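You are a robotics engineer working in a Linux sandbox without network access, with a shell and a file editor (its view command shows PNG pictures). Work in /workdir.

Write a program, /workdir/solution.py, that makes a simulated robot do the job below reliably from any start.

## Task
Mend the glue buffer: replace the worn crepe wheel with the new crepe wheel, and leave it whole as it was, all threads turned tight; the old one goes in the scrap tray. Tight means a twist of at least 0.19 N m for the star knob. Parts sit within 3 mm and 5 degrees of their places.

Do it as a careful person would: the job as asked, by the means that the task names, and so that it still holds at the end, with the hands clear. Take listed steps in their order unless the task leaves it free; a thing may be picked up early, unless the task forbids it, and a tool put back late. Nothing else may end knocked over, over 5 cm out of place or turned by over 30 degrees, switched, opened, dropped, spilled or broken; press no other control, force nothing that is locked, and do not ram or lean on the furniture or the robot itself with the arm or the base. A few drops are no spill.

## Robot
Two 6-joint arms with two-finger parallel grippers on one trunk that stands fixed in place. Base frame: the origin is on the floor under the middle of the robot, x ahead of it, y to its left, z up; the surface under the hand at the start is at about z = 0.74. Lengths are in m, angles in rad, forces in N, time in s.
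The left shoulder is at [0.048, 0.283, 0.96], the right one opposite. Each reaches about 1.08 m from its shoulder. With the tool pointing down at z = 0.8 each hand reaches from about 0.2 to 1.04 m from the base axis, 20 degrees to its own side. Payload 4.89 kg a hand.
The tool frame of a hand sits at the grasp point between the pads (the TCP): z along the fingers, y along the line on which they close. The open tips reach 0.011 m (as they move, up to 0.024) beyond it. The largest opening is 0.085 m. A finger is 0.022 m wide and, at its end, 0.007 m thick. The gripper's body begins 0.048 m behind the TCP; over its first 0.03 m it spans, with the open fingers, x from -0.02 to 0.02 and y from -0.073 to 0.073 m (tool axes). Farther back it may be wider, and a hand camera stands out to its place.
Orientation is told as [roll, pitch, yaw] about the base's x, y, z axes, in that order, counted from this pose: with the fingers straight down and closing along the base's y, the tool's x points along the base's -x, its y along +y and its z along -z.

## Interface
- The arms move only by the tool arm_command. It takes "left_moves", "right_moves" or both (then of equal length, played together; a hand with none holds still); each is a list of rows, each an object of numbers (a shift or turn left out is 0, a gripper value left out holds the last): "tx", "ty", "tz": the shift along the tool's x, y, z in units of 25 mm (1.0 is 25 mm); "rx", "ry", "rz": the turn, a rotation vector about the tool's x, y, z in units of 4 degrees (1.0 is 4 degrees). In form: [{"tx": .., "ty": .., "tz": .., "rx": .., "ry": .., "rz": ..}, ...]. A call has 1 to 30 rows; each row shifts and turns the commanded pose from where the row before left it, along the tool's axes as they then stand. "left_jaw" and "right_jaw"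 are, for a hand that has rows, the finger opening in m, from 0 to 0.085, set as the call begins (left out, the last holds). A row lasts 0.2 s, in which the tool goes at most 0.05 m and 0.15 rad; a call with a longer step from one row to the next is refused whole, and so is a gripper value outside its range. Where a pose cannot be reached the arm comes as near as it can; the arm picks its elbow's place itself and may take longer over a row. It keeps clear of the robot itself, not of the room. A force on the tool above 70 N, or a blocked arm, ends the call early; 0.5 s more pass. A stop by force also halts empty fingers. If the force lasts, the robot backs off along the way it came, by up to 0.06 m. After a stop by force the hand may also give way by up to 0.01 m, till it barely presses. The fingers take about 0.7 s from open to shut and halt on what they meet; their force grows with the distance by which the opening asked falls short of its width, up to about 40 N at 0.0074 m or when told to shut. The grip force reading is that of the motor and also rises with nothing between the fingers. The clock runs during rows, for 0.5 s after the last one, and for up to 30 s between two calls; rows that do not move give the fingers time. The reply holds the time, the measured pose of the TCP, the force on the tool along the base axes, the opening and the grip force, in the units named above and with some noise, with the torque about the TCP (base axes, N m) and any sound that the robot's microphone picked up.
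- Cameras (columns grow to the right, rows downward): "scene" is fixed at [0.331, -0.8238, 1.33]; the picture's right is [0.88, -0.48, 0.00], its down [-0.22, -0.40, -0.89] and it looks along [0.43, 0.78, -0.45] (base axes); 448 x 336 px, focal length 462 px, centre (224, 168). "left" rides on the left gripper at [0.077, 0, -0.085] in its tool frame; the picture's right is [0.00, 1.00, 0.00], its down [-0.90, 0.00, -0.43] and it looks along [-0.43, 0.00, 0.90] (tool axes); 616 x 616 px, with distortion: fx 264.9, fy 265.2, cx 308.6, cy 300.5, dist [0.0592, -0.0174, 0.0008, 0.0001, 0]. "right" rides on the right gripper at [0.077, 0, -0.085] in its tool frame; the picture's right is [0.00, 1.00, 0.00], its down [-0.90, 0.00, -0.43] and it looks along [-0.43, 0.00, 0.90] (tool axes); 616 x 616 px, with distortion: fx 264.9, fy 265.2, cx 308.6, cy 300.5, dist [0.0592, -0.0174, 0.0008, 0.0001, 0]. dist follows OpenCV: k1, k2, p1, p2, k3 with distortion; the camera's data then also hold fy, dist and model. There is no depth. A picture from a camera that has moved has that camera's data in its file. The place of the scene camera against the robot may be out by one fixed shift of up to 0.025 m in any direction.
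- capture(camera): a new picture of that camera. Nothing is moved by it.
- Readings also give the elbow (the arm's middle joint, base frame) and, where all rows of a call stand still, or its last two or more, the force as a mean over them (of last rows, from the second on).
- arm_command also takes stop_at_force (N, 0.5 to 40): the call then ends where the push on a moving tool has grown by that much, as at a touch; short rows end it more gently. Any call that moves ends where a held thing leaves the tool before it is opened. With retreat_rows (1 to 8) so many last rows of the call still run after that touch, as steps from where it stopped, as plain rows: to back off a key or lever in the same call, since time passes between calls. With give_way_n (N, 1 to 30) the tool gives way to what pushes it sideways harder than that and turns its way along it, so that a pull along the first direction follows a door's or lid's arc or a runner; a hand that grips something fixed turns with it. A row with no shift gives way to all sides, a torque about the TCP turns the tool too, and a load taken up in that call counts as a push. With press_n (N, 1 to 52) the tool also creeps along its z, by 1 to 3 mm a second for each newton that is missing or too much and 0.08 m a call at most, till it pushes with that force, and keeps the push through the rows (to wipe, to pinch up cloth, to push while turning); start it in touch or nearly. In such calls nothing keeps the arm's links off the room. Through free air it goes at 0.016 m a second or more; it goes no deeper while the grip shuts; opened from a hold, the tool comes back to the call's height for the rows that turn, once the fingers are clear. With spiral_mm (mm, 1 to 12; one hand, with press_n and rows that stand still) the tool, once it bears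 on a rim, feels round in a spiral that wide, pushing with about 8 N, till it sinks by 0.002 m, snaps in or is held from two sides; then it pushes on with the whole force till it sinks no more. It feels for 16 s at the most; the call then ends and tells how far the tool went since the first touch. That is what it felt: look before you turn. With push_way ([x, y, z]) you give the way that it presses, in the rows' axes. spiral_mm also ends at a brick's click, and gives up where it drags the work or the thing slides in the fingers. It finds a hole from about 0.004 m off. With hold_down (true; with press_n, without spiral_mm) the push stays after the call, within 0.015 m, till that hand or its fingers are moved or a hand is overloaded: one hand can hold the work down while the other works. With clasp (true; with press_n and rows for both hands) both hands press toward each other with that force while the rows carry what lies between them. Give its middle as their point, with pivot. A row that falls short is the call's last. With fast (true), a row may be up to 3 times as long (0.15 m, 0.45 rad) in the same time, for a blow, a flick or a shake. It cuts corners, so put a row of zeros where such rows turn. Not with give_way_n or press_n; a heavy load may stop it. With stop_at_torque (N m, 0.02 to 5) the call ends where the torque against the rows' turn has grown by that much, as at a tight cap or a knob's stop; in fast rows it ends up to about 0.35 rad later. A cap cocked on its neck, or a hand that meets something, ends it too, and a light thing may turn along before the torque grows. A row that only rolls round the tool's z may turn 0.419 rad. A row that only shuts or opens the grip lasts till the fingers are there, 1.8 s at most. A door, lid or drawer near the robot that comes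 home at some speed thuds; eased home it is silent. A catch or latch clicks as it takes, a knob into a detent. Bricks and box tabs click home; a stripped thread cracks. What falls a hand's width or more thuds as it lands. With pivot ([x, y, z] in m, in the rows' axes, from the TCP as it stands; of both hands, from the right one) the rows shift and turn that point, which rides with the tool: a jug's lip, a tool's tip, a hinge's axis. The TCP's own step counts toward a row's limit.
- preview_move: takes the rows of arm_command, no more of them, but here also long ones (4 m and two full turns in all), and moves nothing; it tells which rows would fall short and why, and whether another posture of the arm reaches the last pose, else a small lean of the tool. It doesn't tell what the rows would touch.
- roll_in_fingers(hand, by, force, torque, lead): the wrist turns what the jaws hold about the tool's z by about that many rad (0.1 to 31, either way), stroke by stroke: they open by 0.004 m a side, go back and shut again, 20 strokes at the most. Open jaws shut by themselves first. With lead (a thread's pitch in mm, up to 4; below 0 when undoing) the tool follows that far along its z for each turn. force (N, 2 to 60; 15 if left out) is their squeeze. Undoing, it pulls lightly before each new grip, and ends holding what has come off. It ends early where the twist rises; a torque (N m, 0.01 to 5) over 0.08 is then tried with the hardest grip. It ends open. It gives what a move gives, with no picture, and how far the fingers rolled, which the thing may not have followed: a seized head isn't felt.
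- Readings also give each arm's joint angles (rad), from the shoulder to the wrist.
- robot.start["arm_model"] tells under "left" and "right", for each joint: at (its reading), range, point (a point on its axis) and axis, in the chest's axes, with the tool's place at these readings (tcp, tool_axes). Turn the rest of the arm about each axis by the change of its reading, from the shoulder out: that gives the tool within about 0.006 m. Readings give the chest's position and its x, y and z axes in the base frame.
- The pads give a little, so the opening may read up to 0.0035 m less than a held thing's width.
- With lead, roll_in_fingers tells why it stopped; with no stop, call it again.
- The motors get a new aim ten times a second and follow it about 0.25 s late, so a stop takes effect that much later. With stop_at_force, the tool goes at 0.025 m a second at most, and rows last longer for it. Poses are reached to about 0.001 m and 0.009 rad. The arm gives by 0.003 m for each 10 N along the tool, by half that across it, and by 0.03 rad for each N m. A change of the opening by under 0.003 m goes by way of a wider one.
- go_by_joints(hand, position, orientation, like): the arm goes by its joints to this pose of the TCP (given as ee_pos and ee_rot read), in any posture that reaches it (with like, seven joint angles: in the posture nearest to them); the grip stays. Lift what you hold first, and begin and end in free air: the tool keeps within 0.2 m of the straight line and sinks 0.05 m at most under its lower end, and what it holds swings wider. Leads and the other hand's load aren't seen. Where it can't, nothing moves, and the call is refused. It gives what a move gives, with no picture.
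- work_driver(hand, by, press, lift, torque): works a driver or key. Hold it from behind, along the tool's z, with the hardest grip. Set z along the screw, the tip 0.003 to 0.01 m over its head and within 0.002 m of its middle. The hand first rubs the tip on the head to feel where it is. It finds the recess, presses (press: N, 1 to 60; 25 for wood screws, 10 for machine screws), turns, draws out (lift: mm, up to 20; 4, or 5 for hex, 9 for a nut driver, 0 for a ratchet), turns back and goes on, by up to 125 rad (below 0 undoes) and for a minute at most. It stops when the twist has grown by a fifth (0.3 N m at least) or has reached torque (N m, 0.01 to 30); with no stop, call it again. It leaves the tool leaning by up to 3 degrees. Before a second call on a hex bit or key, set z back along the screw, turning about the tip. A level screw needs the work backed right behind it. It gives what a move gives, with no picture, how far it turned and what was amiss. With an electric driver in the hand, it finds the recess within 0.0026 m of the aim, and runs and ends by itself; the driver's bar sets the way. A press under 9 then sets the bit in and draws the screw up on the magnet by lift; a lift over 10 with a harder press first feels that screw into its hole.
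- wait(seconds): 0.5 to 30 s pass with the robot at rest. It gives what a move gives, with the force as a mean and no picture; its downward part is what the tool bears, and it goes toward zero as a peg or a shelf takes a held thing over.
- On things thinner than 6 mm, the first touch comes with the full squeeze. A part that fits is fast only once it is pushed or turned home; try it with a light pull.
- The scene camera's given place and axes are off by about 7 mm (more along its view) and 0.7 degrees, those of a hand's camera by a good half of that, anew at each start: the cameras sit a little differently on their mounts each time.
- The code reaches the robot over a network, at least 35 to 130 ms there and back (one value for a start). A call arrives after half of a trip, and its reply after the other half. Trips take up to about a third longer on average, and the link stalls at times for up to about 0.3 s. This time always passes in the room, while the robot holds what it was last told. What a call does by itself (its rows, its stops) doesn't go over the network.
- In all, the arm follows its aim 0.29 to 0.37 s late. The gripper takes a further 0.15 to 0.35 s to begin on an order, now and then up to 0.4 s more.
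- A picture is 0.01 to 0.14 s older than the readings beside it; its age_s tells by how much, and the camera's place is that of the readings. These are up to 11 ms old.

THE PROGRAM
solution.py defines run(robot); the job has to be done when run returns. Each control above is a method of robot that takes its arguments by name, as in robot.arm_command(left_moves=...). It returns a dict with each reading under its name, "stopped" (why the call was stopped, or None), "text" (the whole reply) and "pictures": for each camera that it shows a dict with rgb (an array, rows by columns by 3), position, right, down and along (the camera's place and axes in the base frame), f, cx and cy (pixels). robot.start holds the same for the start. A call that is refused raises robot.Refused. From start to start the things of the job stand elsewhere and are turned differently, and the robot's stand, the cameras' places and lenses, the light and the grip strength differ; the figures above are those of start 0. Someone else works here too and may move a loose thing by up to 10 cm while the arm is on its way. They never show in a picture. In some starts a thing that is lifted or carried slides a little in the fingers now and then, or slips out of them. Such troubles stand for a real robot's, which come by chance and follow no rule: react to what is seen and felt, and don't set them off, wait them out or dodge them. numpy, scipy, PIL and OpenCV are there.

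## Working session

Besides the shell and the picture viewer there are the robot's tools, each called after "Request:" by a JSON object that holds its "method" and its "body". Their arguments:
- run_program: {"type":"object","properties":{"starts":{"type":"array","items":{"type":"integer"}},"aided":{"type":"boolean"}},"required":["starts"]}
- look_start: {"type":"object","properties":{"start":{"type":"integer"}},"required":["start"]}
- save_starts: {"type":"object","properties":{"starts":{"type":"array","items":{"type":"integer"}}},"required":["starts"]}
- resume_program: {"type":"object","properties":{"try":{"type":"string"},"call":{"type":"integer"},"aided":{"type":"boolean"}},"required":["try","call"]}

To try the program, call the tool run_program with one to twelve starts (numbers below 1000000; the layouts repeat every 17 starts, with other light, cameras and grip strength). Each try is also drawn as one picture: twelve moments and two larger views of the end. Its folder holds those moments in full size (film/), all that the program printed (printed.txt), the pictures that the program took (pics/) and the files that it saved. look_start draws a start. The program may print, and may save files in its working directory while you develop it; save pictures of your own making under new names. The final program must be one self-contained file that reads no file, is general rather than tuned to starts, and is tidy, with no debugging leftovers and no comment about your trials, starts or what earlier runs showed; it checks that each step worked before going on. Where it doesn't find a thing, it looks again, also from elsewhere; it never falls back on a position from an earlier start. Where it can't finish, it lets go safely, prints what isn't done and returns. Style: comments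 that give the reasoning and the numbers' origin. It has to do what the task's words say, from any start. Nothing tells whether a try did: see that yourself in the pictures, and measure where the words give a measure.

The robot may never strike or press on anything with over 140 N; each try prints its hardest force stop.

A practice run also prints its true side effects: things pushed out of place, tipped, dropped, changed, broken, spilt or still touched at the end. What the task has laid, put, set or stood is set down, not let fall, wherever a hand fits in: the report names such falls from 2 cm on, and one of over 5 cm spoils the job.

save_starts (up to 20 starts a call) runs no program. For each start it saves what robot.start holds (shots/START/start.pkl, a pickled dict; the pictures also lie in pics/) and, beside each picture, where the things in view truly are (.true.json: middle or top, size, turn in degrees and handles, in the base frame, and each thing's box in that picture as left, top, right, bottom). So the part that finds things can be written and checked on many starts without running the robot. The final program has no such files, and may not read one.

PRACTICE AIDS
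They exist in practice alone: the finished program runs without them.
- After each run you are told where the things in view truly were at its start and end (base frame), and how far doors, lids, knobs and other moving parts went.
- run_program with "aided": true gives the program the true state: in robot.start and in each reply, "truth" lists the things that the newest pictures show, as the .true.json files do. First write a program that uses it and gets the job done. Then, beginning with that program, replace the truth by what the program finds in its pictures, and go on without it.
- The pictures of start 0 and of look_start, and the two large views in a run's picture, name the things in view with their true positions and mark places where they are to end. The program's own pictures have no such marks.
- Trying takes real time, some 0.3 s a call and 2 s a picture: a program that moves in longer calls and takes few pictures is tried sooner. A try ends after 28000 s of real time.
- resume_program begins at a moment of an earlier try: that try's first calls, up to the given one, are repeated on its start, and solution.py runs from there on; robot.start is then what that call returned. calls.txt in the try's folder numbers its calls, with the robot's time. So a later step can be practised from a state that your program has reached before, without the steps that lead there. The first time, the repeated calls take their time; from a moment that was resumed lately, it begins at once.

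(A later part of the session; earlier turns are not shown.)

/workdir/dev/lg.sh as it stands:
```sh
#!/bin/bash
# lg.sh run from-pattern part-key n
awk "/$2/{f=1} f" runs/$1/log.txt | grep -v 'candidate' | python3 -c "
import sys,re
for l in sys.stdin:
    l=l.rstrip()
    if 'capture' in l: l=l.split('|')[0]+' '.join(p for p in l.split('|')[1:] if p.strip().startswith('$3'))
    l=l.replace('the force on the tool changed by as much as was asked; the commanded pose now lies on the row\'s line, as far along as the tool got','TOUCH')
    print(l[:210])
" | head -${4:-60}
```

Request:
{"method": "run_program", "body": {"starts": [17,18,19,21,23,25,27,28,29,30,31,32], "aided": true}}

```text
start 17: the program ran to its end; ended at 557 s after 248 calls; force stops 0; side effects: buffer worn was dropped, not set down; picture: runs/028_start17/film.png
truly, at the start (base frame, m): new crepe wheel middle [0.657, -0.291, 0.76], turned -157.0 degrees; steel flange middle [0.7, -0.05, 0.886], turned -90.0 degrees; star knob middle [0.7, -0.05, 0.904], turned -90.0 degrees; worn crepe wheel middle [0.7, -0.05, 0.86], turned -90.0 degrees; scrap tray top [0.73, 0.222, 0.744], turned -53.0 degrees; scrap tray middle [0.73, 0.222, 0.757], turned -53.0 degrees
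truly, at the end (base frame, m): new crepe wheel middle [0.657, -0.291, 0.76], turned -157.0 degrees; steel flange middle [0.521, -0.076, 0.746], turned -90.0 degrees; star knob middle [0.403, -0.033, 0.752], turned 42.0 degrees; worn crepe wheel middle [0.528, 0.071, 0.76], turned 100.0 degrees; scrap tray top [0.73, 0.222, 0.744], turned -53.0 degrees
Attempt 1: the star knob slipped out of the fingers.
Attempt 1: (practice) the worn wheel was let go.
Attempt 2: the worn wheel slipped out of the fingers.
Attempt 3: the right hand does not reach [0.54 0.09 0.8 ].
While letting go, the right hand does not reach [0.53 0.09 0.95].
While letting go, the right hand does not reach [0.53 0.08 0.95].
While letting go, the right hand does not reach [0.53 0.08 0.95].
Attempt 4: the right hand does not reach [0.53 0.08 0.95].
While letting go, the right hand does not reach [0.53 0.08 0.95].
Attempt 5: the worn wheel slipped out of the fingers.
Not done: take off the worn wheel; fit the new wheel; fit the flange; screw the star knob tight; put the worn wheel in the scrap tray.

start 18: the program ran to its end; ended at 573 s after 249 calls; force stops 0; side effects: buffer worn is still touched; buffer worn was dropped, not set down; picture: runs/028_start18/film.png
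truly, at the start (base frame, m): new crepe wheel middle [0.666, -0.344, 0.76], turned 88.0 degrees; steel flange middle [0.65, -0.1, 0.886], turned -90.0 degrees; star knob middle [0.65, -0.1, 0.904], turned -90.0 degrees; worn crepe wheel middle [0.65, -0.1, 0.86], turned -90.0 degrees; scrap tray top [0.63, 0.201, 0.744], turned -53.0 degrees; scrap tray middle [0.63, 0.201, 0.757], turned -53.0 degrees
truly, at the end (base frame, m): new crepe wheel middle [0.666, -0.344, 0.76], turned 88.0 degrees; steel flange middle [0.44, -0.04, 0.746], turned 8.0 degrees; star knob middle [0.44, -0.16, 0.752], turned -5.0 degrees; worn crepe wheel middle [0.202, -0.113, 0.777], turned -180.0 degrees; scrap tray top [0.63, 0.201, 0.744], turned -53.0 degrees
Attempt 1: the flange slipped out of the fingers.
Attempt 1: (practice) the worn wheel was let go.
Attempt 2: the worn wheel was not found.
Attempt 3: the worn wheel was not found.
Attempt 4: the worn wheel was not found.
Attempt 5: the worn wheel was not found.
Not done: take off the worn wheel; fit the new wheel; fit the flange; screw the star knob tight; put the worn wheel in the scrap tray.

start 19: the program ran to its end; ended at 670 s after 321 calls; force stops 0; side effects: none; picture: runs/028_start19/film.png
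truly, at the start (base frame, m): new crepe wheel middle [0.69, -0.248, 0.76], turned 147.0 degrees; steel flange middle [0.8, 0.0, 0.886], turned -90.0 degrees; star knob middle [0.8, 0.0, 0.904], turned -90.0 degrees; worn crepe wheel middle [0.8, 0.0, 0.86], turned -90.0 degrees; scrap tray top [0.855, 0.259, 0.744], turned -123.0 degrees
truly, at the end (base frame, m): new crepe wheel middle [0.8, -0.001, 0.86], turned -180.0 degrees; steel flange middle [0.8, 0.0, 0.886], turned -46.0 degrees; star knob middle [0.8, 0.0, 0.904], turned 5.0 degrees; worn crepe wheel middle [0.855, 0.259, 0.764], turned 70.0 degrees; scrap tray top [0.855, 0.259, 0.744], turned -123.0 degrees
Attempt 1: (practice) the flange was let go.
Attempt 2: the flange slipped out of the fingers.
Attempt 1: (practice) the worn wheel was let go.
The wheel is changed.

start 21: the program ran to its end; ended at 795 s after 357 calls; force stops 0; side effects: none; picture: runs/028_start21/film.png
truly, at the start (base frame, m): new crepe wheel middle [0.807, -0.306, 0.76], turned -174.0 degrees; steel flange middle [0.85, -0.1, 0.886], turned -90.0 degrees; star knob middle [0.85, -0.1, 0.904], turned -90.0 degrees; worn crepe wheel middle [0.85, -0.1, 0.86], turned -90.0 degrees; scrap tray top [0.849, 0.214, 0.744], turned -106.0 degrees
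truly, at the end (base frame, m): new crepe wheel middle [0.85, -0.1, 0.86], turned -179.0 degrees; steel flange middle [0.849, -0.101, 0.886], turned -90.0 degrees; star knob middle [0.85, -0.1, 0.904], turned -41.0 degrees; worn crepe wheel middle [0.848, 0.213, 0.764], turned -9.0 degrees; scrap tray top [0.849, 0.214, 0.744], turned -106.0 degrees
Attempt 1: (practice) the star knob was let go.
Attempt 1: (practice) the worn wheel was let go.
The wheel is changed.

start 23: the program ran to its end; ended at 1014 s after 400 calls; force stops 0; side effects: none; picture: runs/028_start23/film.png
truly, at the start (base frame, m): new crepe wheel middle [0.504, -0.08, 0.76], turned -32.0 degrees; steel flange middle [0.75, 0.0, 0.886], turned -90.0 degrees; star knob middle [0.75, 0.0, 0.904], turned -90.0 degrees; worn crepe wheel middle [0.75, 0.0, 0.86], turned -90.0 degrees; scrap tray top [0.652, 0.323, 0.744], turned -59.0 degrees; scrap tray middle [0.652, 0.323, 0.757], turned -59.0 degrees
truly, at the end (base frame, m): new crepe wheel middle [0.75, 0.0, 0.86], turned 0.0 degrees; steel flange middle [0.751, -0.001, 0.886], turned -108.0 degrees; star knob middle [0.698, 0.03, 0.843], turned -26.0 degrees; worn crepe wheel middle [0.654, 0.324, 0.764], turned 109.0 degrees; scrap tray top [0.652, 0.323, 0.744], turned -59.0 degrees
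Attempt 1: (practice) the worn wheel was let go.
Attempt 1: (practice) the star knob was let go.
Attempt 2: the fingers met something on their way to the star knob.
Attempt 3: the fingers met something on their way to the star knob.
Attempt 4: the star knob was not found.
Attempt 5: the fingers met something on their way to the star knob.
Not done: screw the star knob tight.

start 25: the program ran to its end; ended at 911 s after 401 calls; force stops 0; side effects: none; picture: runs/028_start25/film.png
truly, at the start (base frame, m): new crepe wheel middle [0.793, -0.207, 0.76], turned 41.0 degrees; steel flange middle [0.8, 0.0, 0.886], turned -90.0 degrees; star knob middle [0.8, 0.0, 0.904], turned -90.0 degrees; worn crepe wheel middle [0.8, 0.0, 0.86], turned -90.0 degrees; scrap tray top [0.895, 0.286, 0.744], turned -75.0 degrees
truly, at the end (base frame, m): new crepe wheel middle [0.8, 0.0, 0.86], turned 0.0 degrees; steel flange middle [0.8, 0.0, 0.886], turned 43.0 degrees; star knob middle [0.8, 0.0, 0.904], turned 94.0 degrees; worn crepe wheel middle [0.895, 0.285, 0.764], turned -58.0 degrees; scrap tray top [0.895, 0.286, 0.744], turned -75.0 degrees
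Attempt 1: (practice) the star knob was let go.
Attempt 2: the right hand does not reach [0.64 0.01 0.96].
Attempt 1: (practice) the flange was let go.
Attempt 1: the star knob slipped out of the fingers.
The wheel is changed.

start 27: the program ran to its end; ended at 1678 s after 607 calls; force stops 0; side effects: buffer knob on the floor; picture: runs/028_start27/film.png
truly, at the start (base frame, m): new crepe wheel middle [0.821, -0.236, 0.76], turned -59.0 degrees; steel flange middle [0.8, 0.0, 0.886], turned -90.0 degrees; star knob middle [0.8, 0.0, 0.904], turned -90.0 degrees; worn crepe wheel middle [0.8, 0.0, 0.86], turned -90.0 degrees; scrap tray top [0.775, 0.29, 0.744], turned -125.0 degrees
truly, at the end (base frame, m): new crepe wheel middle [0.8, 0.0, 0.86], turned -1.0 degrees; steel flange middle [0.801, 0.0, 0.886], turned -92.0 degrees; star knob middle [0.26, 0.108, 0.012], turned -99.0 degrees; worn crepe wheel middle [0.775, 0.291, 0.764], turned 18.0 degrees; scrap tray top [0.775, 0.29, 0.744], turned -125.0 degrees
Attempt 1: the worn wheel slipped out of the fingers.
Attempt 1: (practice) the new wheel was let go.
Attempt 2: the new wheel slipped out of the fingers.
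Attempt 1: the star knob was not found.
Attempt 2: the star knob was not found.
Attempt 3: the star knob was not found.
Attempt 4: the star knob was not found.
Attempt 5: the star knob was not found.
Not done: screw the star knob tight.

start 28: the program ran to its end; ended at 753 s after 348 calls; force stops 0; side effects: none; picture: runs/028_start28/film.png
truly, at the start (base frame, m): new crepe wheel middle [0.51, -0.43, 0.76], turned 61.0 degrees; steel flange middle [0.7, -0.1, 0.886], turned -90.0 degrees; star knob middle [0.7, -0.1, 0.904], turned -90.0 degrees; worn crepe wheel middle [0.7, -0.1, 0.86], turned -90.0 degrees; scrap tray top [0.631, 0.195, 0.744], turned -115.0 degrees; scrap tray middle [0.631, 0.195, 0.757], turned -115.0 degrees
truly, at the end (base frame, m): new crepe wheel middle [0.7, -0.1, 0.86], turned 90.0 degrees; steel flange middle [0.7, -0.099, 0.886], turned -97.0 degrees; star knob middle [0.7, -0.1, 0.904], turned -170.0 degrees; worn crepe wheel middle [0.631, 0.194, 0.764], turned 72.0 degrees; scrap tray top [0.631, 0.195, 0.744], turned -115.0 degrees
Attempt 1: (practice) the star knob was let go.
Attempt 1: (practice) the worn wheel was let go.
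The wheel is changed.

start 29: the program ran to its end; ended at 775 s after 349 calls; force stops 0; side effects: none; picture: runs/028_start29/film.png
truly, at the start (base frame, m): new crepe wheel middle [0.845, -0.323, 0.76], turned 34.0 degrees; steel flange middle [0.8, -0.1, 0.886], turned -90.0 degrees; star knob middle [0.8, -0.1, 0.904], turned -90.0 degrees; worn crepe wheel middle [0.8, -0.1, 0.86], turned -90.0 degrees; scrap tray top [0.888, 0.215, 0.744], turned -87.0 degrees
truly, at the end (base frame, m): new crepe wheel middle [0.8, -0.1, 0.86], turned 90.0 degrees; steel flange middle [0.8, -0.1, 0.886], turned -92.0 degrees; star knob middle [0.8, -0.1, 0.904], turned 177.0 degrees; worn crepe wheel middle [0.889, 0.216, 0.764], turned -55.0 degrees; scrap tray top [0.888, 0.215, 0.744], turned -87.0 degrees
Attempt 1: (practice) the star knob was let go.
Attempt 1: (practice) the star knob was let go.
Attempt 2: the fingers met something on their way to the star knob.
The wheel is changed.

start 30: the program ran to its end; ended at 664 s after 278 calls; force stops 0; side effects: none; picture: runs/028_start30/film.png
truly, at the start (base frame, m): new crepe wheel middle [0.773, -0.197, 0.76], turned -130.0 degrees; steel flange middle [0.8, 0.0, 0.886], turned -90.0 degrees; star knob middle [0.8, 0.0, 0.904], turned -90.0 degrees; worn crepe wheel middle [0.8, 0.0, 0.86], turned -90.0 degrees; scrap tray top [0.703, 0.376, 0.744], turned -108.0 degrees
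truly, at the end (base frame, m): new crepe wheel middle [0.773, -0.197, 0.76], turned -130.0 degrees; steel flange middle [0.928, 0.211, 0.746], turned 31.0 degrees; star knob middle [0.591, -0.061, 0.752], turned -150.0 degrees; worn crepe wheel middle [0.8, 0.0, 0.86], turned -90.0 degrees; scrap tray top [0.703, 0.376, 0.744], turned -108.0 degrees
Attempt 1: (practice) the star knob was let go.
Attempt 2: the right hand does not reach [0.63 0.01 0.96].
Attempt 1: the flange slipped out of the fingers.
Attempt 2: something is in the right hand's way.
Attempt 3: something is in the right hand's way.
Attempt 4: something is in the right hand's way.
Attempt 5: something is in the right hand's way.
Not done: take off the flange; take off the worn wheel; fit the new wheel; fit the flange; screw the star knob tight; put the worn wheel in the scrap tray.

start 31: the program ran to its end; ended at 752 s after 344 calls; force stops 0; side effects: none; picture: runs/028_start31/film.png
truly, at the start (base frame, m): new crepe wheel middle [0.733, -0.388, 0.76], turned 113.0 degrees; steel flange middle [0.75, -0.15, 0.886], turned -90.0 degrees; star knob middle [0.75, -0.15, 0.904], turned -90.0 degrees; worn crepe wheel middle [0.75, -0.15, 0.86], turned -90.0 degrees; scrap tray top [0.689, 0.218, 0.744], turned -113.0 degrees; scrap tray middle [0.689, 0.218, 0.757], turned -113.0 degrees
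truly, at the end (base frame, m): new crepe wheel middle [0.75, -0.15, 0.86], turned 89.0 degrees; steel flange middle [0.749, -0.151, 0.886], turned -67.0 degrees; star knob middle [0.75, -0.15, 0.904], turned 82.0 degrees; worn crepe wheel middle [0.69, 0.217, 0.764], turned -49.0 degrees; scrap tray top [0.69, 0.218, 0.744], turned -113.0 degrees
Attempt 1: (practice) the flange was let go.
Attempt 1: (practice) the flange was let go.
The wheel is changed.

start 32: the program ran to its end; ended at 770 s after 353 calls; force stops 0; side effects: none; picture: runs/028_start32/film.png
truly, at the start (base frame, m): new crepe wheel middle [0.646, -0.143, 0.76], turned 142.0 degrees; steel flange middle [0.8, 0.0, 0.886], turned -90.0 degrees; star knob middle [0.8, 0.0, 0.904], turned -90.0 degrees; worn crepe wheel middle [0.8, 0.0, 0.86], turned -90.0 degrees; scrap tray top [0.839, 0.333, 0.744], turned -97.0 degrees
truly, at the end (base frame, m): new crepe wheel middle [0.8, 0.0, 0.86], turned 180.0 degrees; steel flange middle [0.799, 0.0, 0.886], turned -2.0 degrees; star knob middle [0.8, 0.0, 0.904], turned 47.0 degrees; worn crepe wheel middle [0.839, 0.333, 0.764], turned -56.0 degrees; scrap tray top [0.839, 0.333, 0.744], turned -97.0 degrees
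Attempt 1: (practice) the star knob was let go.
Attempt 1: (practice) the flange was let go.
The wheel is changed.
```

```bash
cd /workdir && dev/lg.sh 028_start17 'LET GO' worn 700 | grep -v '    fit' | cut -c1-200 | head -90
```

```text
LET GO worn wheel out 0.082
TROUBLE (practice) the worn wheel was let go
  #126 t258.3 r n1 {'jaw': 0.064} [0.588 0.035 0.977] e [-0.2 -0.8  0.2] [-0.002 -0.002 0.342] F [0.09 0.04 0.1 ] T 0.030 w 64.100
  #127 t259.7 r n3  [0.588 0.035 0.977] e [-0.2 -0.8  0.2] [-0.002 -0.002 0.342] F [ 0.05  0.05 -0.09] T 0.000 w 64.100
  #128 t261.8 r n6 {'jaw': 0.085} [0.490 0.110 1.070] e [-0.2  0.6  0.8] [-0.004 -0.002 0.000] F [-0.82  0.22  0.6 ] T -0.020 w 84.900
  #129 capture  worn [0.534, 0.07, 0.76] y-160.0 t180 
free spot [0.426  0.1637 0.7396] 0.090
  #130 t265.0 r n11 {'jaw': 0.085} [0.656 -0.047 0.955] e [ 1.2  1.2 -0.6] [-0.002 0.004 -1.161] F [ 0.5  -0.38 -0.4 ] T -0.010 w 84.900
  #131 capture  worn [0.534, 0.07, 0.76] y-160.0 t180 
  #132 t268.8 r n14 {'jaw': 0.085} [0.634 -0.002 0.956] e [-0.7  0.1 -0.1] [0.000 -0.002 0.440] F [-0.04  0.    0.1 ] T 0.010 w 84.900
  #133 capture  worn [0.534, 0.07, 0.76] y-160.0 t180 
    fallen worn wheel [0.5552 0.0431 0.8674] 167.145 0.277
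  #134 t283.0 r n8 {'jaw': 0.085} [0.639 -0.121 1.129] e [-1.  -1.4 -0.3] [0.000 -0.101 -0.002] F [ 0.01 -0.03  0.23] T 0.010 w 84.900
  #135 capture  worn [0.534, 0.07, 0.76] y-160.0 t180 
  #136 t287.6 r n10 {'jaw': 0.085} [0.563 0.027 0.955] e [ 0.6  0.2 -0.6] [-0.004 0.002 -0.995] F [ 0.04  0.29 -0.1 ] T 0.010 w 84.900
  #137 capture  worn [0.534, 0.07, 0.76] y-160.0 t180 
  #138 t291.3 r n14 {'jaw': 0.085} [0.534 0.069 0.955] e [-0.8 -0.1 -0.5] [-0.004 0.000 0.604] F [-0.28  0.06 -0.18] T 0.000 w 84.900
  #139 capture  worn [0.534, 0.07, 0.76] y-160.0 t180 
    fallen worn wheel [0.5339 0.0699 0.78  ] 178.387 0.956
  #140 t303.9 r n6 {'jaw': 0.085} [0.534 0.069 0.849] e [-0.3 -0.3 -0.4] [-0.004 0.002 0.086] F [ 0.31  0.14 -0.38] T 0.000 w 84.900
  #141 capture  worn [0.534, 0.07, 0.76] y-160.0 t180 
  #142 t306.2 r n5  [0.534 0.069 0.954] e [-0.6 -1.1 -0.2] [-0.004 0.002 0.087] F [-0.24 -0.32  0.48] T -0.010 w 84.900
  #143 t308.3 r n6 {'jaw': 0.085} [0.490 0.109 1.071] e [ 0.4 -0.4  1.2] [-0.002 0.004 0.000] F [-0.52 -0.1   0.59] T -0.010 w 84.900
  #144 capture  worn [0.534, 0.07, 0.76] y-160.0 t180 
free spot [0.442  0.1777 0.7396] 0.090
  #145 t311.3 r n10 {'jaw': 0.085} [0.508 0.053 0.954] e [ 0.1  0.7 -0.3] [0.000 -0.499 0.608] F [-0.14 -0.11  0.22] T -0.010 w 84.900
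  #146 t317.4 r n14 {'force': 8} [0.509 0.053 0.823] e [ 1.   1.1 -0.4] [0.000 -0.499 0.608] F [-0.4 -0.1 -0.4] T -0.010 w 84.900
  #147 t318.9 r n3 {'jaw': 0.085} [0.509 0.052 0.820] e [ 1.6  0.2 -0.3] [0.000 -0.499 0.608] F [-0.25  0.3  -0.12] T -0.010 w 84.900
  #148 t322.2 r n13 {'force': 8} [0.507 0.051 0.769] e [-0.3 -0.4 -0.4] [0.000 -0.499 0.608] F [ 0.1 -0.6 -0.3] T -0.010 w 84.900
  #149 t324.6 r n8 {'force': 8} [0.532 0.069 0.770] e [-0.7  0.3  0.3] [0.000 -0.499 0.608] F [ 0.1  0.7 -0.9] T -0.030 w 84.900
  #150 t326.7 r n1 {'jaw': 0} [0.532 0.069 0.770] e [-0.6  0.1  0.7] [0.000 -0.499 0.608] F [ 0.21 -0.36  0.32] T 0.000 w 82.700
  #151 t331.5 r n20  [0.440 0.181 0.833] e [-0.5  0.1  0.9] [-0.003 0.000 2.120] F [-0.13  0.25 -1.43] T 0.010 w 82.700
  #152 capture  worn [0.441, 0.178, 0.822] y-74.0 t151 
in hand worn wheel [[-0.1077 -0.0423  0.6719] [-0.1513 -0.1966 -0.4458] [0.4365 0.1862 0.8391]]
  #153 t334.6 r n9  [0.436 0.187 0.831] e [-0.5  0.  -0.1] [0.000 0.960 2.124] F [ 0.09 -0.45 -0.99] T -0.020 w 82.700
  #154 t338.8 r n19 {'force': 4} [0.436 0.187 0.786] e [ 0.  -0.2 10.1] [0.002 0.962 2.124] F [0.  0.1 1.2] T 0.030 w 82.700 TOUCH
set down worn wheel True [-0.1306 -0.1913  0.1008] 96.346
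  #155 t340.5 r n1 {'jaw': 0.085} [0.436 0.187 0.786] e [ 0.1 -0.2  0. ] [0.002 0.962 2.124] F [ 0.18  0.25 -0.07] T 0.010 w 84.800
  #156 t342.1 r n4  [0.418 0.214 0.809] e [-1.  -1.1 -0. ] [0.002 0.962 2.124] F [-0.13 -0.05  0.38] T 0.030 w 84.800
  #157 t344.1 r n6  [0.420 0.213 0.955] e [ 1.  -2.1 -0.1] [0.002 0.962 2.124] F [ 0.22 -0.26  0.84] T 0.000 w 84.800
  #158 t350.9 r n30 {'jaw': 0.085} [0.477 0.142 0.956] e [-0.2 -0.4  0.1] [0.002 0.007 -0.787] F [ 0.14 -0.03 -0.05] T -0.010 w 84.800
  #159 capture  worn [0.441, 0.184, 0.782] y-145.0 t90 
  #160 t354.7 r n14 {'jaw': 0.085} [0.442 0.176 0.956] e [-0.1 -1.1  0.3] [0.000 0.000 0.815] F [ 0.26 -0.15  0.02] T -0.040 w 84.800
  #161 capture  worn [0.441, 0.184, 0.782] y-145.0 t90 
    fallen worn wheel [0.4295 0.2003 0.7805] 90.063 0.949
  #162 t369.2 r n12 {'jaw': 0.085} [0.441 0.184 0.849] e [ 0.6 -0.1  0. ] [-0.002 0.000 2.131] F [-0.15  0.38 -0.28] T 0.030 w 84.800
  #163 capture  worn [0.441, 0.184, 0.782] y-145.0 t90 
  #164 t371.6 r n5  [0.440 0.181 0.954] e [-1.3 -2.3 -0.2] [-0.002 0.000 2.131] F [-0.19 -0.53  0.55] T 0.030 w 84.800
  #165 t376.0 r n18 {'jaw': 0.085} [0.491 0.110 1.070] e [0.8 0.2 0.5] [0.000 0.000 -0.002] F [ 0.23 -0.03 -0.01] T -0.020 w 84.800
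  #166 capture  worn [0.441, 0.184, 0.782] y-145.0 t90 
free spot [0.504  0.0717 0.7396] 0.090
  #167 t380.7 r n18 {'jaw': 0.085} [0.438 0.189 0.955] e [ 1.1 -0.3  0.2] [-0.002 0.002 2.168] F [0.25 0.42 0.03] T 0.000 w 84.800
  #168 t385.0 r n9 {'force': 8} [0.437 0.190 0.868] e [ 0.1  0.4 -0. ] [-0.002 0.002 2.168] F [ 0.2 -0.8  0.5] T -0.020 w 84.800
  #169 t386.4 r n3 {'jaw': 0.085} [0.437 0.190 0.864] e [ 0.2  0.2 -0.7] [-0.002 0.002 2.168] F [0.02 0.33 0.41] T 0.010 w 84.800
  #170 t389.8 r n13 {'force': 8} [0.437 0.190 0.815] e [ 0.5 -0.   0.4] [-0.002 0.002 2.168] F [-0.1 -0.3  0. ] T 0.020 w 84.800
  #171 t392.2 r n8 {'force': 8} [0.437 0.190 0.786] e [0.2 0.1 0.9] [-0.002 0.002 2.168] F [0.2 0.1 0.2] T -0.020 w 84.800
  #172 t394.3 r n1 {'jaw': 0} [0.437 0.190 0.786] e [0.1 0.1 1. ] [0.000 0.002 2.168] F [0.05 0.09 0.11] T 0.050 w 82.200
  #173 t396.7 r n9  [0.500 0.081 0.842] e [-1.8  3.1  0.5] [0.002 -0.005 1.949] F [ 1.   -1.89 -0.17] T -0.020 w 0.000 the held thing left the tool; the commanded pose is now the measured one
  #174 t398.5 r n1 {'jaw': 0.085} [0.499 0.082 0.842] e [-0.8  0.1  0. ] [0.002 -0.005 1.953] F [ 0.01 -0.06 -0.13] T -0.020 w 85.200
TROUBLE the worn wheel slipped out of the fingers
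  #175 t399.5 r n1 {'jaw': 0.085} [0.499 0.082 0.842] e [-0.8  0.1  0. ] [0.002 -0.005 1.953] F [-0.25 -0.44 -0.15] T 0.040 w 85.200
  #176 t401.3 r n5  [0.498 0.082 0.955] e [-1.2  1.   0.2] [0.002 -0.005 1.953] F [-0.36 -0.2   0.56] T -0.030 w 85.200
  #177 t405.3 r n16 {'jaw': 0.085} [0.490 0.109 1.070] e [-0.3 -0.9  0.2] [-0.002 -0.007 0.000] F [-0.12 -0.01  0.1 ] T 0.000 w 85.200
  #178 capture  worn [0.446, 0.158, 0.782] y-147.0 t90 
free spot [0.576  0.1517 0.7396] 0.075
  #179 t408.2 r n9 {'jaw': 0.085} [0.530 0.034 0.955] e [-0.4 -0.4 -0.4] [0.002 0.000 -0.962] F [ 0.25 -0.01 -0.22] T 0.030 w 85.200
  #180 capture  worn [0.446, 0.158, 0.782] y-147.0 t90 
  #181 t411.9 r n14 {'jaw': 0.085} [0.501 0.075 0.956] e [-0.8  0.2  0.5] [0.000 -0.002 0.639] F [0.04 0.24 0.14] T -0.010 w 85.200
  #182 capture  worn [0.446, 0.158, 0.782] y-147.0 t90 
  #183 t417.9 r n10 {'jaw': 0.085} [0.640 -0.123 1.127] e [-0.3 -3.5 -2.1] [0.000 -0.098 0.003] F [ 0.07 -0.75  0.46] T 0.000 w 85.200
  #184 capture  worn [0.446, 0.158, 0.782] y-147.0 t90 
  #185 t423.7 r n15 {'jaw': 0.085} [0.661 -0.343 0.956] e [1.1 0.3 0.4] [0.000 0.004 -1.615] F [ 0.35 -0.19 -0.46] T 0.030 w 85.200
  #186 capture  worn [0.446, 0.158, 0.782] y-147.0 t90 
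  #187 t427.5 r n14 {'jaw': 0.085} [0.662 -0.293 0.956] e [0.6 0.7 0.2] [0.000 0.000 -0.014] F [ 0.29 -0.01 -0.28] T 0.020 w 85.200
  #188 capture  worn [0.446, 0.158, 0.782] y-147.0 t90 
    fallen worn wheel [ 0.6564 -0.291   0.7399] 0.155 0.944
  #189 t438.8 r n8 {'jaw': 0.085} [0.656 -0.290 0.820] e [-0.5  1.2 -0.2] [-0.002 0.002 -0.794] F [ 0.37  0.04 -0.27] T -0.010 w 85.200
  #190 capture  worn [0.446, 0.158, 0.782] y-147.0 t90 
  #191 t441.7 r n6  [0.656 -0.291 0.956] e [-0.6 -0.   1. ] [-0.001 0.000 -0.792] F [-0.34  0.06  0.62] T 0.010 w 85.200
  #192 t445.5 r n15 {'jaw': 0.085} [0.489 0.163 0.957] e [-0.1  1.7  1.2] [-0.004 0.005 -0.785] F [-0.2   0.7   0.25] T 0.020 w 85.200
  #193 capture  worn [0.446, 0.158, 0.782] y-147.0 t90 
  #194 t449.3 r n14 {'jaw': 0.085} [0.454 0.197 0.956] e [-0.1  0.2  0.4] [-0.002 0.004 0.817] F [ 0.03  0.09 -0.14] T 0.010 w 85.200
  #195 capture  worn [0.446, 0.158, 0.782] y-147.0 t90 
    fallen worn wheel [0.4347 0.1748 0.781 ] 90.067 0.932
  #196 t462.2 r n8 {'jaw': 0.085} [0.445 0.158 0.955] e [-0.4 -0.3  0.6] [0.002 0.000 0.009] F [ 0.07 -0.4  -0.18] T 0.020 w 85.200
  #197 t467.1 r n11 {'force': 8} [0.446 0.158 0.852] e [ 0.6 -0.2  0.4] [0.000 0.002 0.009] F [-0.4  0.   0. ] T 0.030 w 85.200
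  #198 t468.5 r n3 {'jaw': 0.085} [0.446 0.158 0.849] e [ 0.3 -0.2  0.3] [0.002 0.000 0.009] F [ 0.08  0.07 -0.08] T 0.010 w 85.200
  #199 capture  worn [0.446, 0.158, 0.782] y-147.0 t90 
  #200 t471.0 r n5  [0.446 0.159 0.954] e [ 0.1  0.7 -0.7] [0.002 0.000 0.009] F [ 0.03 -0.31  0.34] T -0.010 w 85.200
  #201 t473.1 r n6 {'jaw': 0.085} [0.488 0.111 1.070] e [-1.7  1.3  0.5] [0.002 0.002 0.000] F [ 0.03 -0.62  0.16] T 0.010 w 85.200
```

```bash
cd /workdir && dev/lg.sh 028_start25 'LET GO' star 700 | grep -v '    fit' | cut -c1-200 | head -30; echo; dev/lg.sh 028_start30 'LET GO' star 700 | grep -v '    fit' | cut -c1-200 | head -30
```

```text
LET GO star knob out 0.062
TROUBLE (practice) the star knob was let go
  #73 t148.6 r n1 {'jaw': 0.063} [0.681 -0.034 0.960] e [-0.9  0.2  1.9] [0.000 -0.002 2.977] F [-0.01  0.21  0.34] T -0.040 w 63.100
  #74 t149.9 r n3  [0.681 -0.034 0.960] e [-0.9  0.2  1.9] [0.000 -0.002 2.977] F [-0.04  0.07 -0.15] T 0.040 w 63.100
  #75 t155.4 r n24 {'jaw': 0.085} [0.590 -0.060 1.072] e [-0.2  0.5  2.2] [0.000 -0.003 0.003] F [-0.29  0.09  0.38] T -0.020 w 85.000
  #76 capture  star [0.675, 0.049, 0.752] y-164.0 t180 
free spot [ 0.5899 -0.0602  0.7398] 0.111
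  #77 t158.4 r n11 {'jaw': 0.085} [0.756 -0.065 0.957] e [ 0.2 -0.1  1.6] [-0.002 0.002 -1.234] F [ 0.52 -0.02  0.07] T 0.000 w 85.000
  #78 capture  star [0.675, 0.049, 0.752] y-164.0 t180 
  #79 t162.0 r n14 {'jaw': 0.085} [0.740 -0.017 0.957] e [0.4 0.8 1.6] [-0.002 0.000 0.368] F [-0.09  0.    0.31] T 0.000 w 85.000
  #80 capture  star [0.675, 0.049, 0.752] y-164.0 t180 
    fallen star knob [0.682  0.0377 0.8387] 78.450 0.379
  #81 t174.4 r n8 {'jaw': 0.085} [0.640 -0.120 1.131] e [0.4 0.2 1. ] [0.003 -0.100 0.003] F [-0.5  -0.59  0.55] T -0.030 w 85.000
  #82 capture  star [0.675, 0.049, 0.752] y-164.0 t180 
  #83 t179.6 r n13 {'jaw': 0.085} [0.879 -0.164 0.958] e [0.3 1.4 1.8] [0.003 -0.002 -1.389] F [ 0.68  0.05 -0.1 ] T 0.030 w 85.000
  #84 capture  star [0.675, 0.049, 0.752] y-164.0 t180 
  #85 t183.2 r n14 {'jaw': 0.085} [0.871 -0.115 0.958] e [0.2 0.6 1.8] [0.002 -0.004 0.204] F [-0.31  0.27 -0.06] T 0.010 w 85.000
  #86 capture  star [0.675, 0.049, 0.752] y-164.0 t180 
    fallen star knob [ 0.7891 -0.1258  0.7595] 86.191 0.434
  #87 t197.3 r n14 {'jaw': 0.085} [0.742 -0.163 0.958] e [0.3 0.  2. ] [0.004 -0.002 -1.349] F [-0.21  0.11 -0.18] T -0.020 w 85.000
  #88 capture  star [0.675, 0.049, 0.752] y-164.0 t180 
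  #89 t200.9 r n14 {'jaw': 0.085} [0.730 -0.114 0.957] e [-0.2 -0.2  1.1] [0.002 -0.003 0.251] F [0.12 0.32 0.04] T 0.000 w 85.000
  #90 capture  star [0.675, 0.049, 0.752] y-164.0 t180 
    fallen star knob [ 0.7352 -0.1255  0.7596] 86.033 0.526
  #91 t214.5 r n12 {'jaw': 0.085} [0.723 0.001 0.958] e [0.  0.3 2.6] [-0.004 0.000 -1.140] F [0.03 0.38 0.05] T -0.020 w 85.000
  #92 capture  star [0.675, 0.049, 0.752] y-164.0 t180 
  #93 t218.1 r n14 {'jaw': 0.085} [0.703 0.046 0.957] e [ 0.3 -0.3  1.3] [-0.004 -0.002 0.459] F [-0.05  0.07  0.  ] T -0.030 w 85.000
  #94 capture  star [0.675, 0.049, 0.752] y-164.0 t180 
    fallen star knob [0.7296 0.0029 0.7685] 99.667 0.586
  #95 t232.8 r n18 {'jaw': 0.085} [0.850 -0.370 0.957] e [1.5 0.1 1.6] [-0.002 0.000 -1.639] F [0.04 0.13 0.4 ] T 0.020 w 85.000

LET GO star knob out 0.030
TROUBLE (practice) the star knob was let go
  #73 t154.7 r n1 {'jaw': 0.063} [0.716 -0.026 0.960] e [ 3.  -0.7  0.9] [0.002 -0.002 2.976] F [-0.04  0.17  0.07] T 0.020 w 63.300
  #74 t156.1 r n3  [0.716 -0.026 0.960] e [ 3.  -0.7  0.9] [0.002 -0.002 2.976] F [ 0.05 -0.22  0.07] T -0.010 w 63.300
  #75 t161.7 r n24 {'jaw': 0.085} [0.591 -0.059 1.073] e [1.  0.7 1.7] [0.004 -0.002 0.005] F [-0.38  0.02  0.05] T -0.010 w 85.200
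  #76 capture  star [0.416, 0.06, 0.752] y177.0 t180 
free spot [ 0.5899 -0.0601  0.741 ] 0.114
  #77 t164.8 r n11 {'jaw': 0.085} [0.815 -0.049 0.958] e [-0.8 -1.1  1.1] [0.000 -0.004 -1.237] F [ 0.6  -0.16  0.14] T 0.030 w 85.200
  #78 capture  star [0.416, 0.06, 0.752] y177.0 t180 
  #79 t168.5 r n14 {'jaw': 0.085} [0.800 -0.000 0.957] e [ 0.2 -0.3  0.2] [-0.005 0.002 0.360] F [ 0.02 -0.1  -0.19] T 0.000 w 85.200
  #80 capture  star [0.416, 0.06, 0.752] y177.0 t180 
on spindle star knob None
  #81 t173.8 r n14 {'jaw': 0.085} [0.788 -0.056 0.959] e [0.  0.5 1.5] [0.000 -0.002 -1.239] F [-0.05 -0.32  0.16] T -0.030 w 85.200
  #82 capture  star [0.416, 0.06, 0.752] y177.0 t180 
  #83 t177.5 r n14 {'jaw': 0.085} [0.772 -0.009 0.958] e [0.3 0.4 1.3] [0.000 -0.003 0.362] F [-0.14 -0.24  0.07] T 0.010 w 85.200
  #84 capture  star [0.416, 0.06, 0.752] y177.0 t180 
    fallen star knob [0.8362 0.0133 0.8481] 71.264 0.404
  #85 t189.2 r n9 {'jaw': 0.085} [0.640 -0.118 1.132] e [0.  2.4 1.4] [0.003 -0.100 0.004] F [-0.66 -0.27  0.28] T 0.020 w 85.200
  #86 capture  star [0.416, 0.06, 0.752] y177.0 t180 
  #87 t193.9 r n10 {'jaw': 0.085} [0.465 0.015 0.960] e [-1.2  2.9  2.5] [0.000 0.000 -0.920] F [-0.26  0.44 -0.74] T -0.020 w 85.200
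  #88 capture  star [0.416, 0.06, 0.752] y177.0 t180 
  #89 t197.6 r n14 {'jaw': 0.085} [0.437 0.050 0.958] e [ 1.3 -2.2  1.4] [-0.002 0.000 0.677] F [-0.16 -0.15 -0.02] T 0.000 w 85.200
  #90 capture  star [0.416, 0.06, 0.752] y177.0 t180 
    fallen star knob [0.4163 0.0595 0.766 ] 179.009 0.896
  #91 t211.5 r n12 {'jaw': 0.085} [0.417 0.059 0.956] e [ 0.7 -0.9  0.2] [-0.001 0.000 2.016] F [0.09 0.02 0.28] T 0.000 w 85.200
  #92 t216.4 r n11 {'force': 8} [0.417 0.058 0.855] e [ 0.5 -1.4  0. ] [-0.001 0.000 2.014] F [0.1 0.  0.4] T -0.020 w 85.200
  #93 t217.7 r n3 {'jaw': 0.085} [0.417 0.058 0.852] e [ 0.7 -1.4 -0.1] [-0.001 0.000 2.014] F [ 0.16 -0.05 -0.13] T 0.000 w 85.200
  #94 capture  star [0.416, 0.06, 0.752] y177.0 t180 
  #95 t219.9 r n5  [0.413 0.058 0.958] e [-3.3 -1.3  2.3] [-0.001 0.000 2.014] F [-0.26 -0.37  0.5 ] T 0.030 w 85.200
  #96 t224.1 r n17 {'jaw': 0.085} [0.590 -0.061 1.073] e [-0.1 -0.7  2. ] [0.004 -0.002 0.005] F [ 0.19  0.14 -0.01] T 0.000 w 85.200
```

```bash
cd /workdir && dev/lg.sh 028_start17 '#201' worn 700 | grep -v '    fit' | cut -c1-250 | head -70
```

```text
  #201 t473.1 r n6 {'jaw': 0.085} [0.488 0.111 1.070] e [-1.7  1.3  0.5] [0.002 0.002 0.000] F [ 0.03 -0.62  0.16] T 0.010 w 85.200
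  #202 capture  worn [0.446, 0.158, 0.782] y-147.0 t90 
free spot [0.52   0.0537 0.7396] 0.087
  #203 t477.7 r n18 {'jaw': 0.085} [0.442 0.163 0.954] e [ 0.4 -0.5 -0.2] [0.004 0.003 2.143] F [-0.16  0.08 -0.04] T 0.030 w 85.200
  #204 t482.0 r n9 {'force': 8} [0.442 0.164 0.868] e [-0.4  0.1  0.8] [0.004 0.003 2.143] F [ 0.3 -0.9  0.9] T -0.040 w 85.200
  #205 t483.4 r n3 {'jaw': 0.085} [0.442 0.164 0.864] e [-0.3  0.1 -0.4] [0.003 0.003 2.152] F [0.   0.21 0.03] T -0.010 w 85.200
  #206 t486.9 r n13 {'force': 8} [0.442 0.164 0.815] e [ 0.  -0.1  0.6] [0.003 0.003 2.152] F [ 0.7 -0.7 -0.3] T 0.000 w 85.200
  #207 t489.2 r n8 {'force': 8} [0.442 0.164 0.786] e [ 0.1 -0.4  1.3] [0.003 0.003 2.152] F [-0.3 -0.3 -0.2] T -0.010 w 85.200
  #208 t491.3 r n1 {'jaw': 0} [0.442 0.164 0.786] e [-0.  -0.3  1.6] [-0.002 0.004 2.152] F [-0.46 -0.13  0.36] T 0.000 w 82.500
  #209 t494.7 r n13  [0.522 0.060 0.843] e [-0.8  0.4  0.8] [0.000 -0.002 1.120] F [ 0.27 -0.21 -1.05] T 0.000 w 82.500
  #210 capture  worn [0.519, 0.054, 0.835] y155.0 t91 
in hand worn wheel [[ 0.128  -0.1197  2.7605] [ 2.518  -0.3644 -0.0167] [0.528  0.0719 0.8348]]
  #211 t497.7 r n9  [0.525 0.063 0.826] e [ 0.6 -0.1  1.2] [0.002 0.962 1.119] F [-0.46 -0.35 -0.13] T -0.020 w 82.500
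  #212 t502.0 r n19 {'force': 4} [0.524 0.063 0.779] e [-0.4  0.1  9.2] [0.002 0.963 1.119] F [ 0.1 -0.9  0.9] T 0.040 w 82.500 TOUCH
set down worn wheel True [-0.2485  0.1452 -0.3789] 35.542
  #213 t503.7 r n1 {'jaw': 0.085} [0.524 0.063 0.779] e [-0.4  0.1  0. ] [0.002 0.961 1.119] F [0.17 0.21 0.28] T -0.010 w 85.300
  #214 t505.2 r n3  [0.535 0.087 0.797] e [-4.1 -5.8 -4.5] [0.002 0.958 1.120] F [-1.2  0.  -0.1] T 0.000 w 85.300
  #215 t506.2 r n3  [0.535 0.087 0.798] e [-4.2 -5.8 -3.6] [0.002 0.957 1.120] F [-0.2 -0.3 -0.1] T 0.010 w 85.300
TROUBLE the right hand does not reach [0.54 0.09 0.8 ]
  #216 t507.2 r n1 {'jaw': 0.085} [0.535 0.087 0.798] e [0.  0.  0.1] [0.002 0.957 1.120] F [0.25 0.06 0.04] T -0.010 w 85.300
  #217 t508.2 r n6  [0.534 0.086 0.829] e [  -0.9   -0.9 -126. ] [-0.002 0.951 1.119] F [0.5 0.4 0.1] T 0.010 w 85.300
  #218 t509.2 r n6  [0.533 0.085 0.849] e [  -2.    -2.1 -105.8] [-0.004 0.948 1.119] F [-0.5  0.3  0.2] T 0.020 w 85.300
TROUBLE letting go the right hand does not reach [0.53 0.09 0.95]
  #219 t510.2 r n1 {'jaw': 0.085} [0.533 0.085 0.849] e [0.2 0.2 0.5] [-0.004 0.946 1.119] F [-0.15  0.25 -0.09] T 0.030 w 85.300
  #220 t511.2 r n5  [0.532 0.083 0.872] e [ -1.2  -2.  -83. ] [-0.004 0.944 1.119] F [0.9 0.1 0. ] T 0.010 w 85.300
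  #221 t512.2 r n5  [0.530 0.081 0.890] e [ -2.9  -3.4 -64.1] [-0.005 0.939 1.118] F [0.  0.1 0.6] T 0.000 w 85.300
TROUBLE letting go the right hand does not reach [0.53 0.08 0.95]
  #222 t513.3 r n1 {'jaw': 0.085} [0.530 0.081 0.890] e [-0.1 -0.2 -0.4] [-0.005 0.939 1.118] F [ 0.07 -0.02  0.13] T -0.010 w 85.300
  #223 t514.3 r n4  [0.529 0.080 0.900] e [ -1.2  -1.2 -54.4] [-0.007 0.937 1.119] F [-0.5  0.   0.9] T 0.020 w 85.300
  #224 t515.2 r n4  [0.528 0.079 0.909] e [ -1.4  -2.7 -45.3] [-0.007 0.934 1.119] F [ 0.3  1.4 -0.4] T -0.010 w 85.300
TROUBLE letting go the right hand does not reach [0.53 0.08 0.95]
  #225 t516.2 r n4  [0.527 0.078 0.920] e [ -1.   -0.7 -34.9] [-0.011 0.930 1.119] F [-0.1 -0.6  0.6] T -0.020 w 85.300
  #226 t517.2 r n3  [0.526 0.076 0.931] e [ -2.   -2.8 -23.7] [-0.011 0.928 1.119] F [0.3 0.6 0.7] T 0.000 w 85.300
TROUBLE the right hand does not reach [0.53 0.08 0.95]
  #227 t518.2 r n1 {'jaw': 0.085} [0.526 0.076 0.931] e [0. 0. 0.] [-0.011 0.928 1.119] F [ 0.23 -0.15  0.22] T 0.050 w 85.300
  #228 t519.3 r n3  [0.526 0.074 0.943] e [  0.   -1.5 -11.9] [-0.017 0.920 1.113] F [ 0.2  0.1 -0.5] T 0.020 w 85.300
  #229 t520.3 r n3  [0.526 0.074 0.945] e [-0.9 -2.3 -9.9] [-0.017 0.921 1.113] F [-0.5  0.   0.3] T -0.060 w 85.300
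TROUBLE letting go the right hand does not reach [0.53 0.08 0.95]
  #230 t521.3 r n1 {'jaw': 0.085} [0.526 0.074 0.945] e [0.1 0.1 0. ] [-0.017 0.920 1.113] F [ 0.05 -0.03  0.15] T -0.020 w 85.300
  #231 t522.8 r n3  [0.524 0.073 0.954] e [-1.3 -1.  -0.4] [-0.017 0.922 1.122] F [-0.07  0.22  0.33] T 0.040 w 85.300
  #232 t527.0 r n17 {'jaw': 0.085} [0.490 0.111 1.070] e [-0.2  1.5  0.8] [0.002 0.005 0.002] F [ 0.04 -0.01  0.24] T 0.010 w 85.300
  #233 capture  worn [0.528, 0.072, 0.76] y98.0 t0 
free spot [0.424  0.1717 0.7396] 0.090
  #234 t530.0 r n10 {'jaw': 0.085} [0.546 0.011 0.956] e [-0.6 -0.8  0.2] [-0.005 0.003 -1.005] F [ 0.48  0.21 -0.2 ] T 0.010 w 85.300
  #235 capture  worn [0.528, 0.072, 0.76] y98.0 t0 
  #236 t533.9 r n14 {'jaw': 0.085} [0.519 0.054 0.957] e [-0.4  0.2  1. ] [-0.002 0.002 0.595] F [-0.04 -0.01 -0.29] T -0.020 w 85.300
  #237 capture  worn [0.528, 0.072, 0.76] y98.0 t0 
  #238 t538.4 r n12 {'jaw': 0.085} [0.527 0.072 0.820] e [-1.2  0.8  0.2] [-0.002 -0.002 -0.695] F [ 0.07  0.18 -0.24] T 0.000 w 85.300
  #239 capture  worn [0.528, 0.072, 0.76] y98.0 t0 
  #240 t540.3 r n3 {'jaw': 0.058} [0.527 0.072 0.810] e [-0.8  0.6  0.9] [0.000 -0.002 -0.693] F [ 0.04  0.12 -0.05] T 0.030 w 58.700
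  #241 t542.1 r n5 {'force': 8} [0.528 0.072 0.791] e [-0.   0.5  0.1] [-0.002 -0.002 -0.693] F [-1.1 -0.6  0.7] T 0.010 w 58.700
  #242 t544.3 r n1 {'jaw': 0} [0.528 0.072 0.791] e [-0.1  0.3  0.2] [0.000 -0.002 -0.693] F [-0.18 -0.22  0.16] T -0.010 w 38.100
  #243 t546.3 r n9  [0.480 0.120 0.848] e [ 55.8 -51.6   1.5] [0.000 -0.002 -0.598] F [ 1.5 -1.3 -0.3] T 0.010 w 0.200 the held thing left the tool; the commanded pose is now the measured one
  #244 t548.1 r n1 {'jaw': 0.054} [0.480 0.120 0.847] e [ 0.5 -0.7 -0.1] [0.000 -0.004 -0.598] F [ 0.15 -0.2   0.06] T 0.000 w 54.500
TROUBLE the worn wheel slipped out of the fingers
  #245 t549.5 r n1 {'jaw': 0.071} [0.480 0.120 0.847] e [ 0.6 -0.6 -0.1] [0.000 -0.004 -0.598] F [ 0.02  0.07 -0.11] T 0.010 w 70.500
  #246 t551.3 r n5  [0.481 0.120 0.955] e [1.  0.  0.2] [0.000 -0.004 -0.598] F [-0.26 -0.44  0.28] T 0.010 w 70.500
  #247 t552.7 l n3 {'jaw': 0.085} [0.420 0.420 1.289] e [-0.2 -0.1 -0.8] [0.000 0.000 0.000] F [-0.35  0.14  0.13] T 0.030 w 85.100
  #248 t557.1 r n18 {'jaw': 0.085} [0.420 -0.420 1.288] e [-0.2 -0.1 -1.7] [0.000 0.000 0.000] F [-0.69 -0.56  0.12] T -0.010 w 85.400
```

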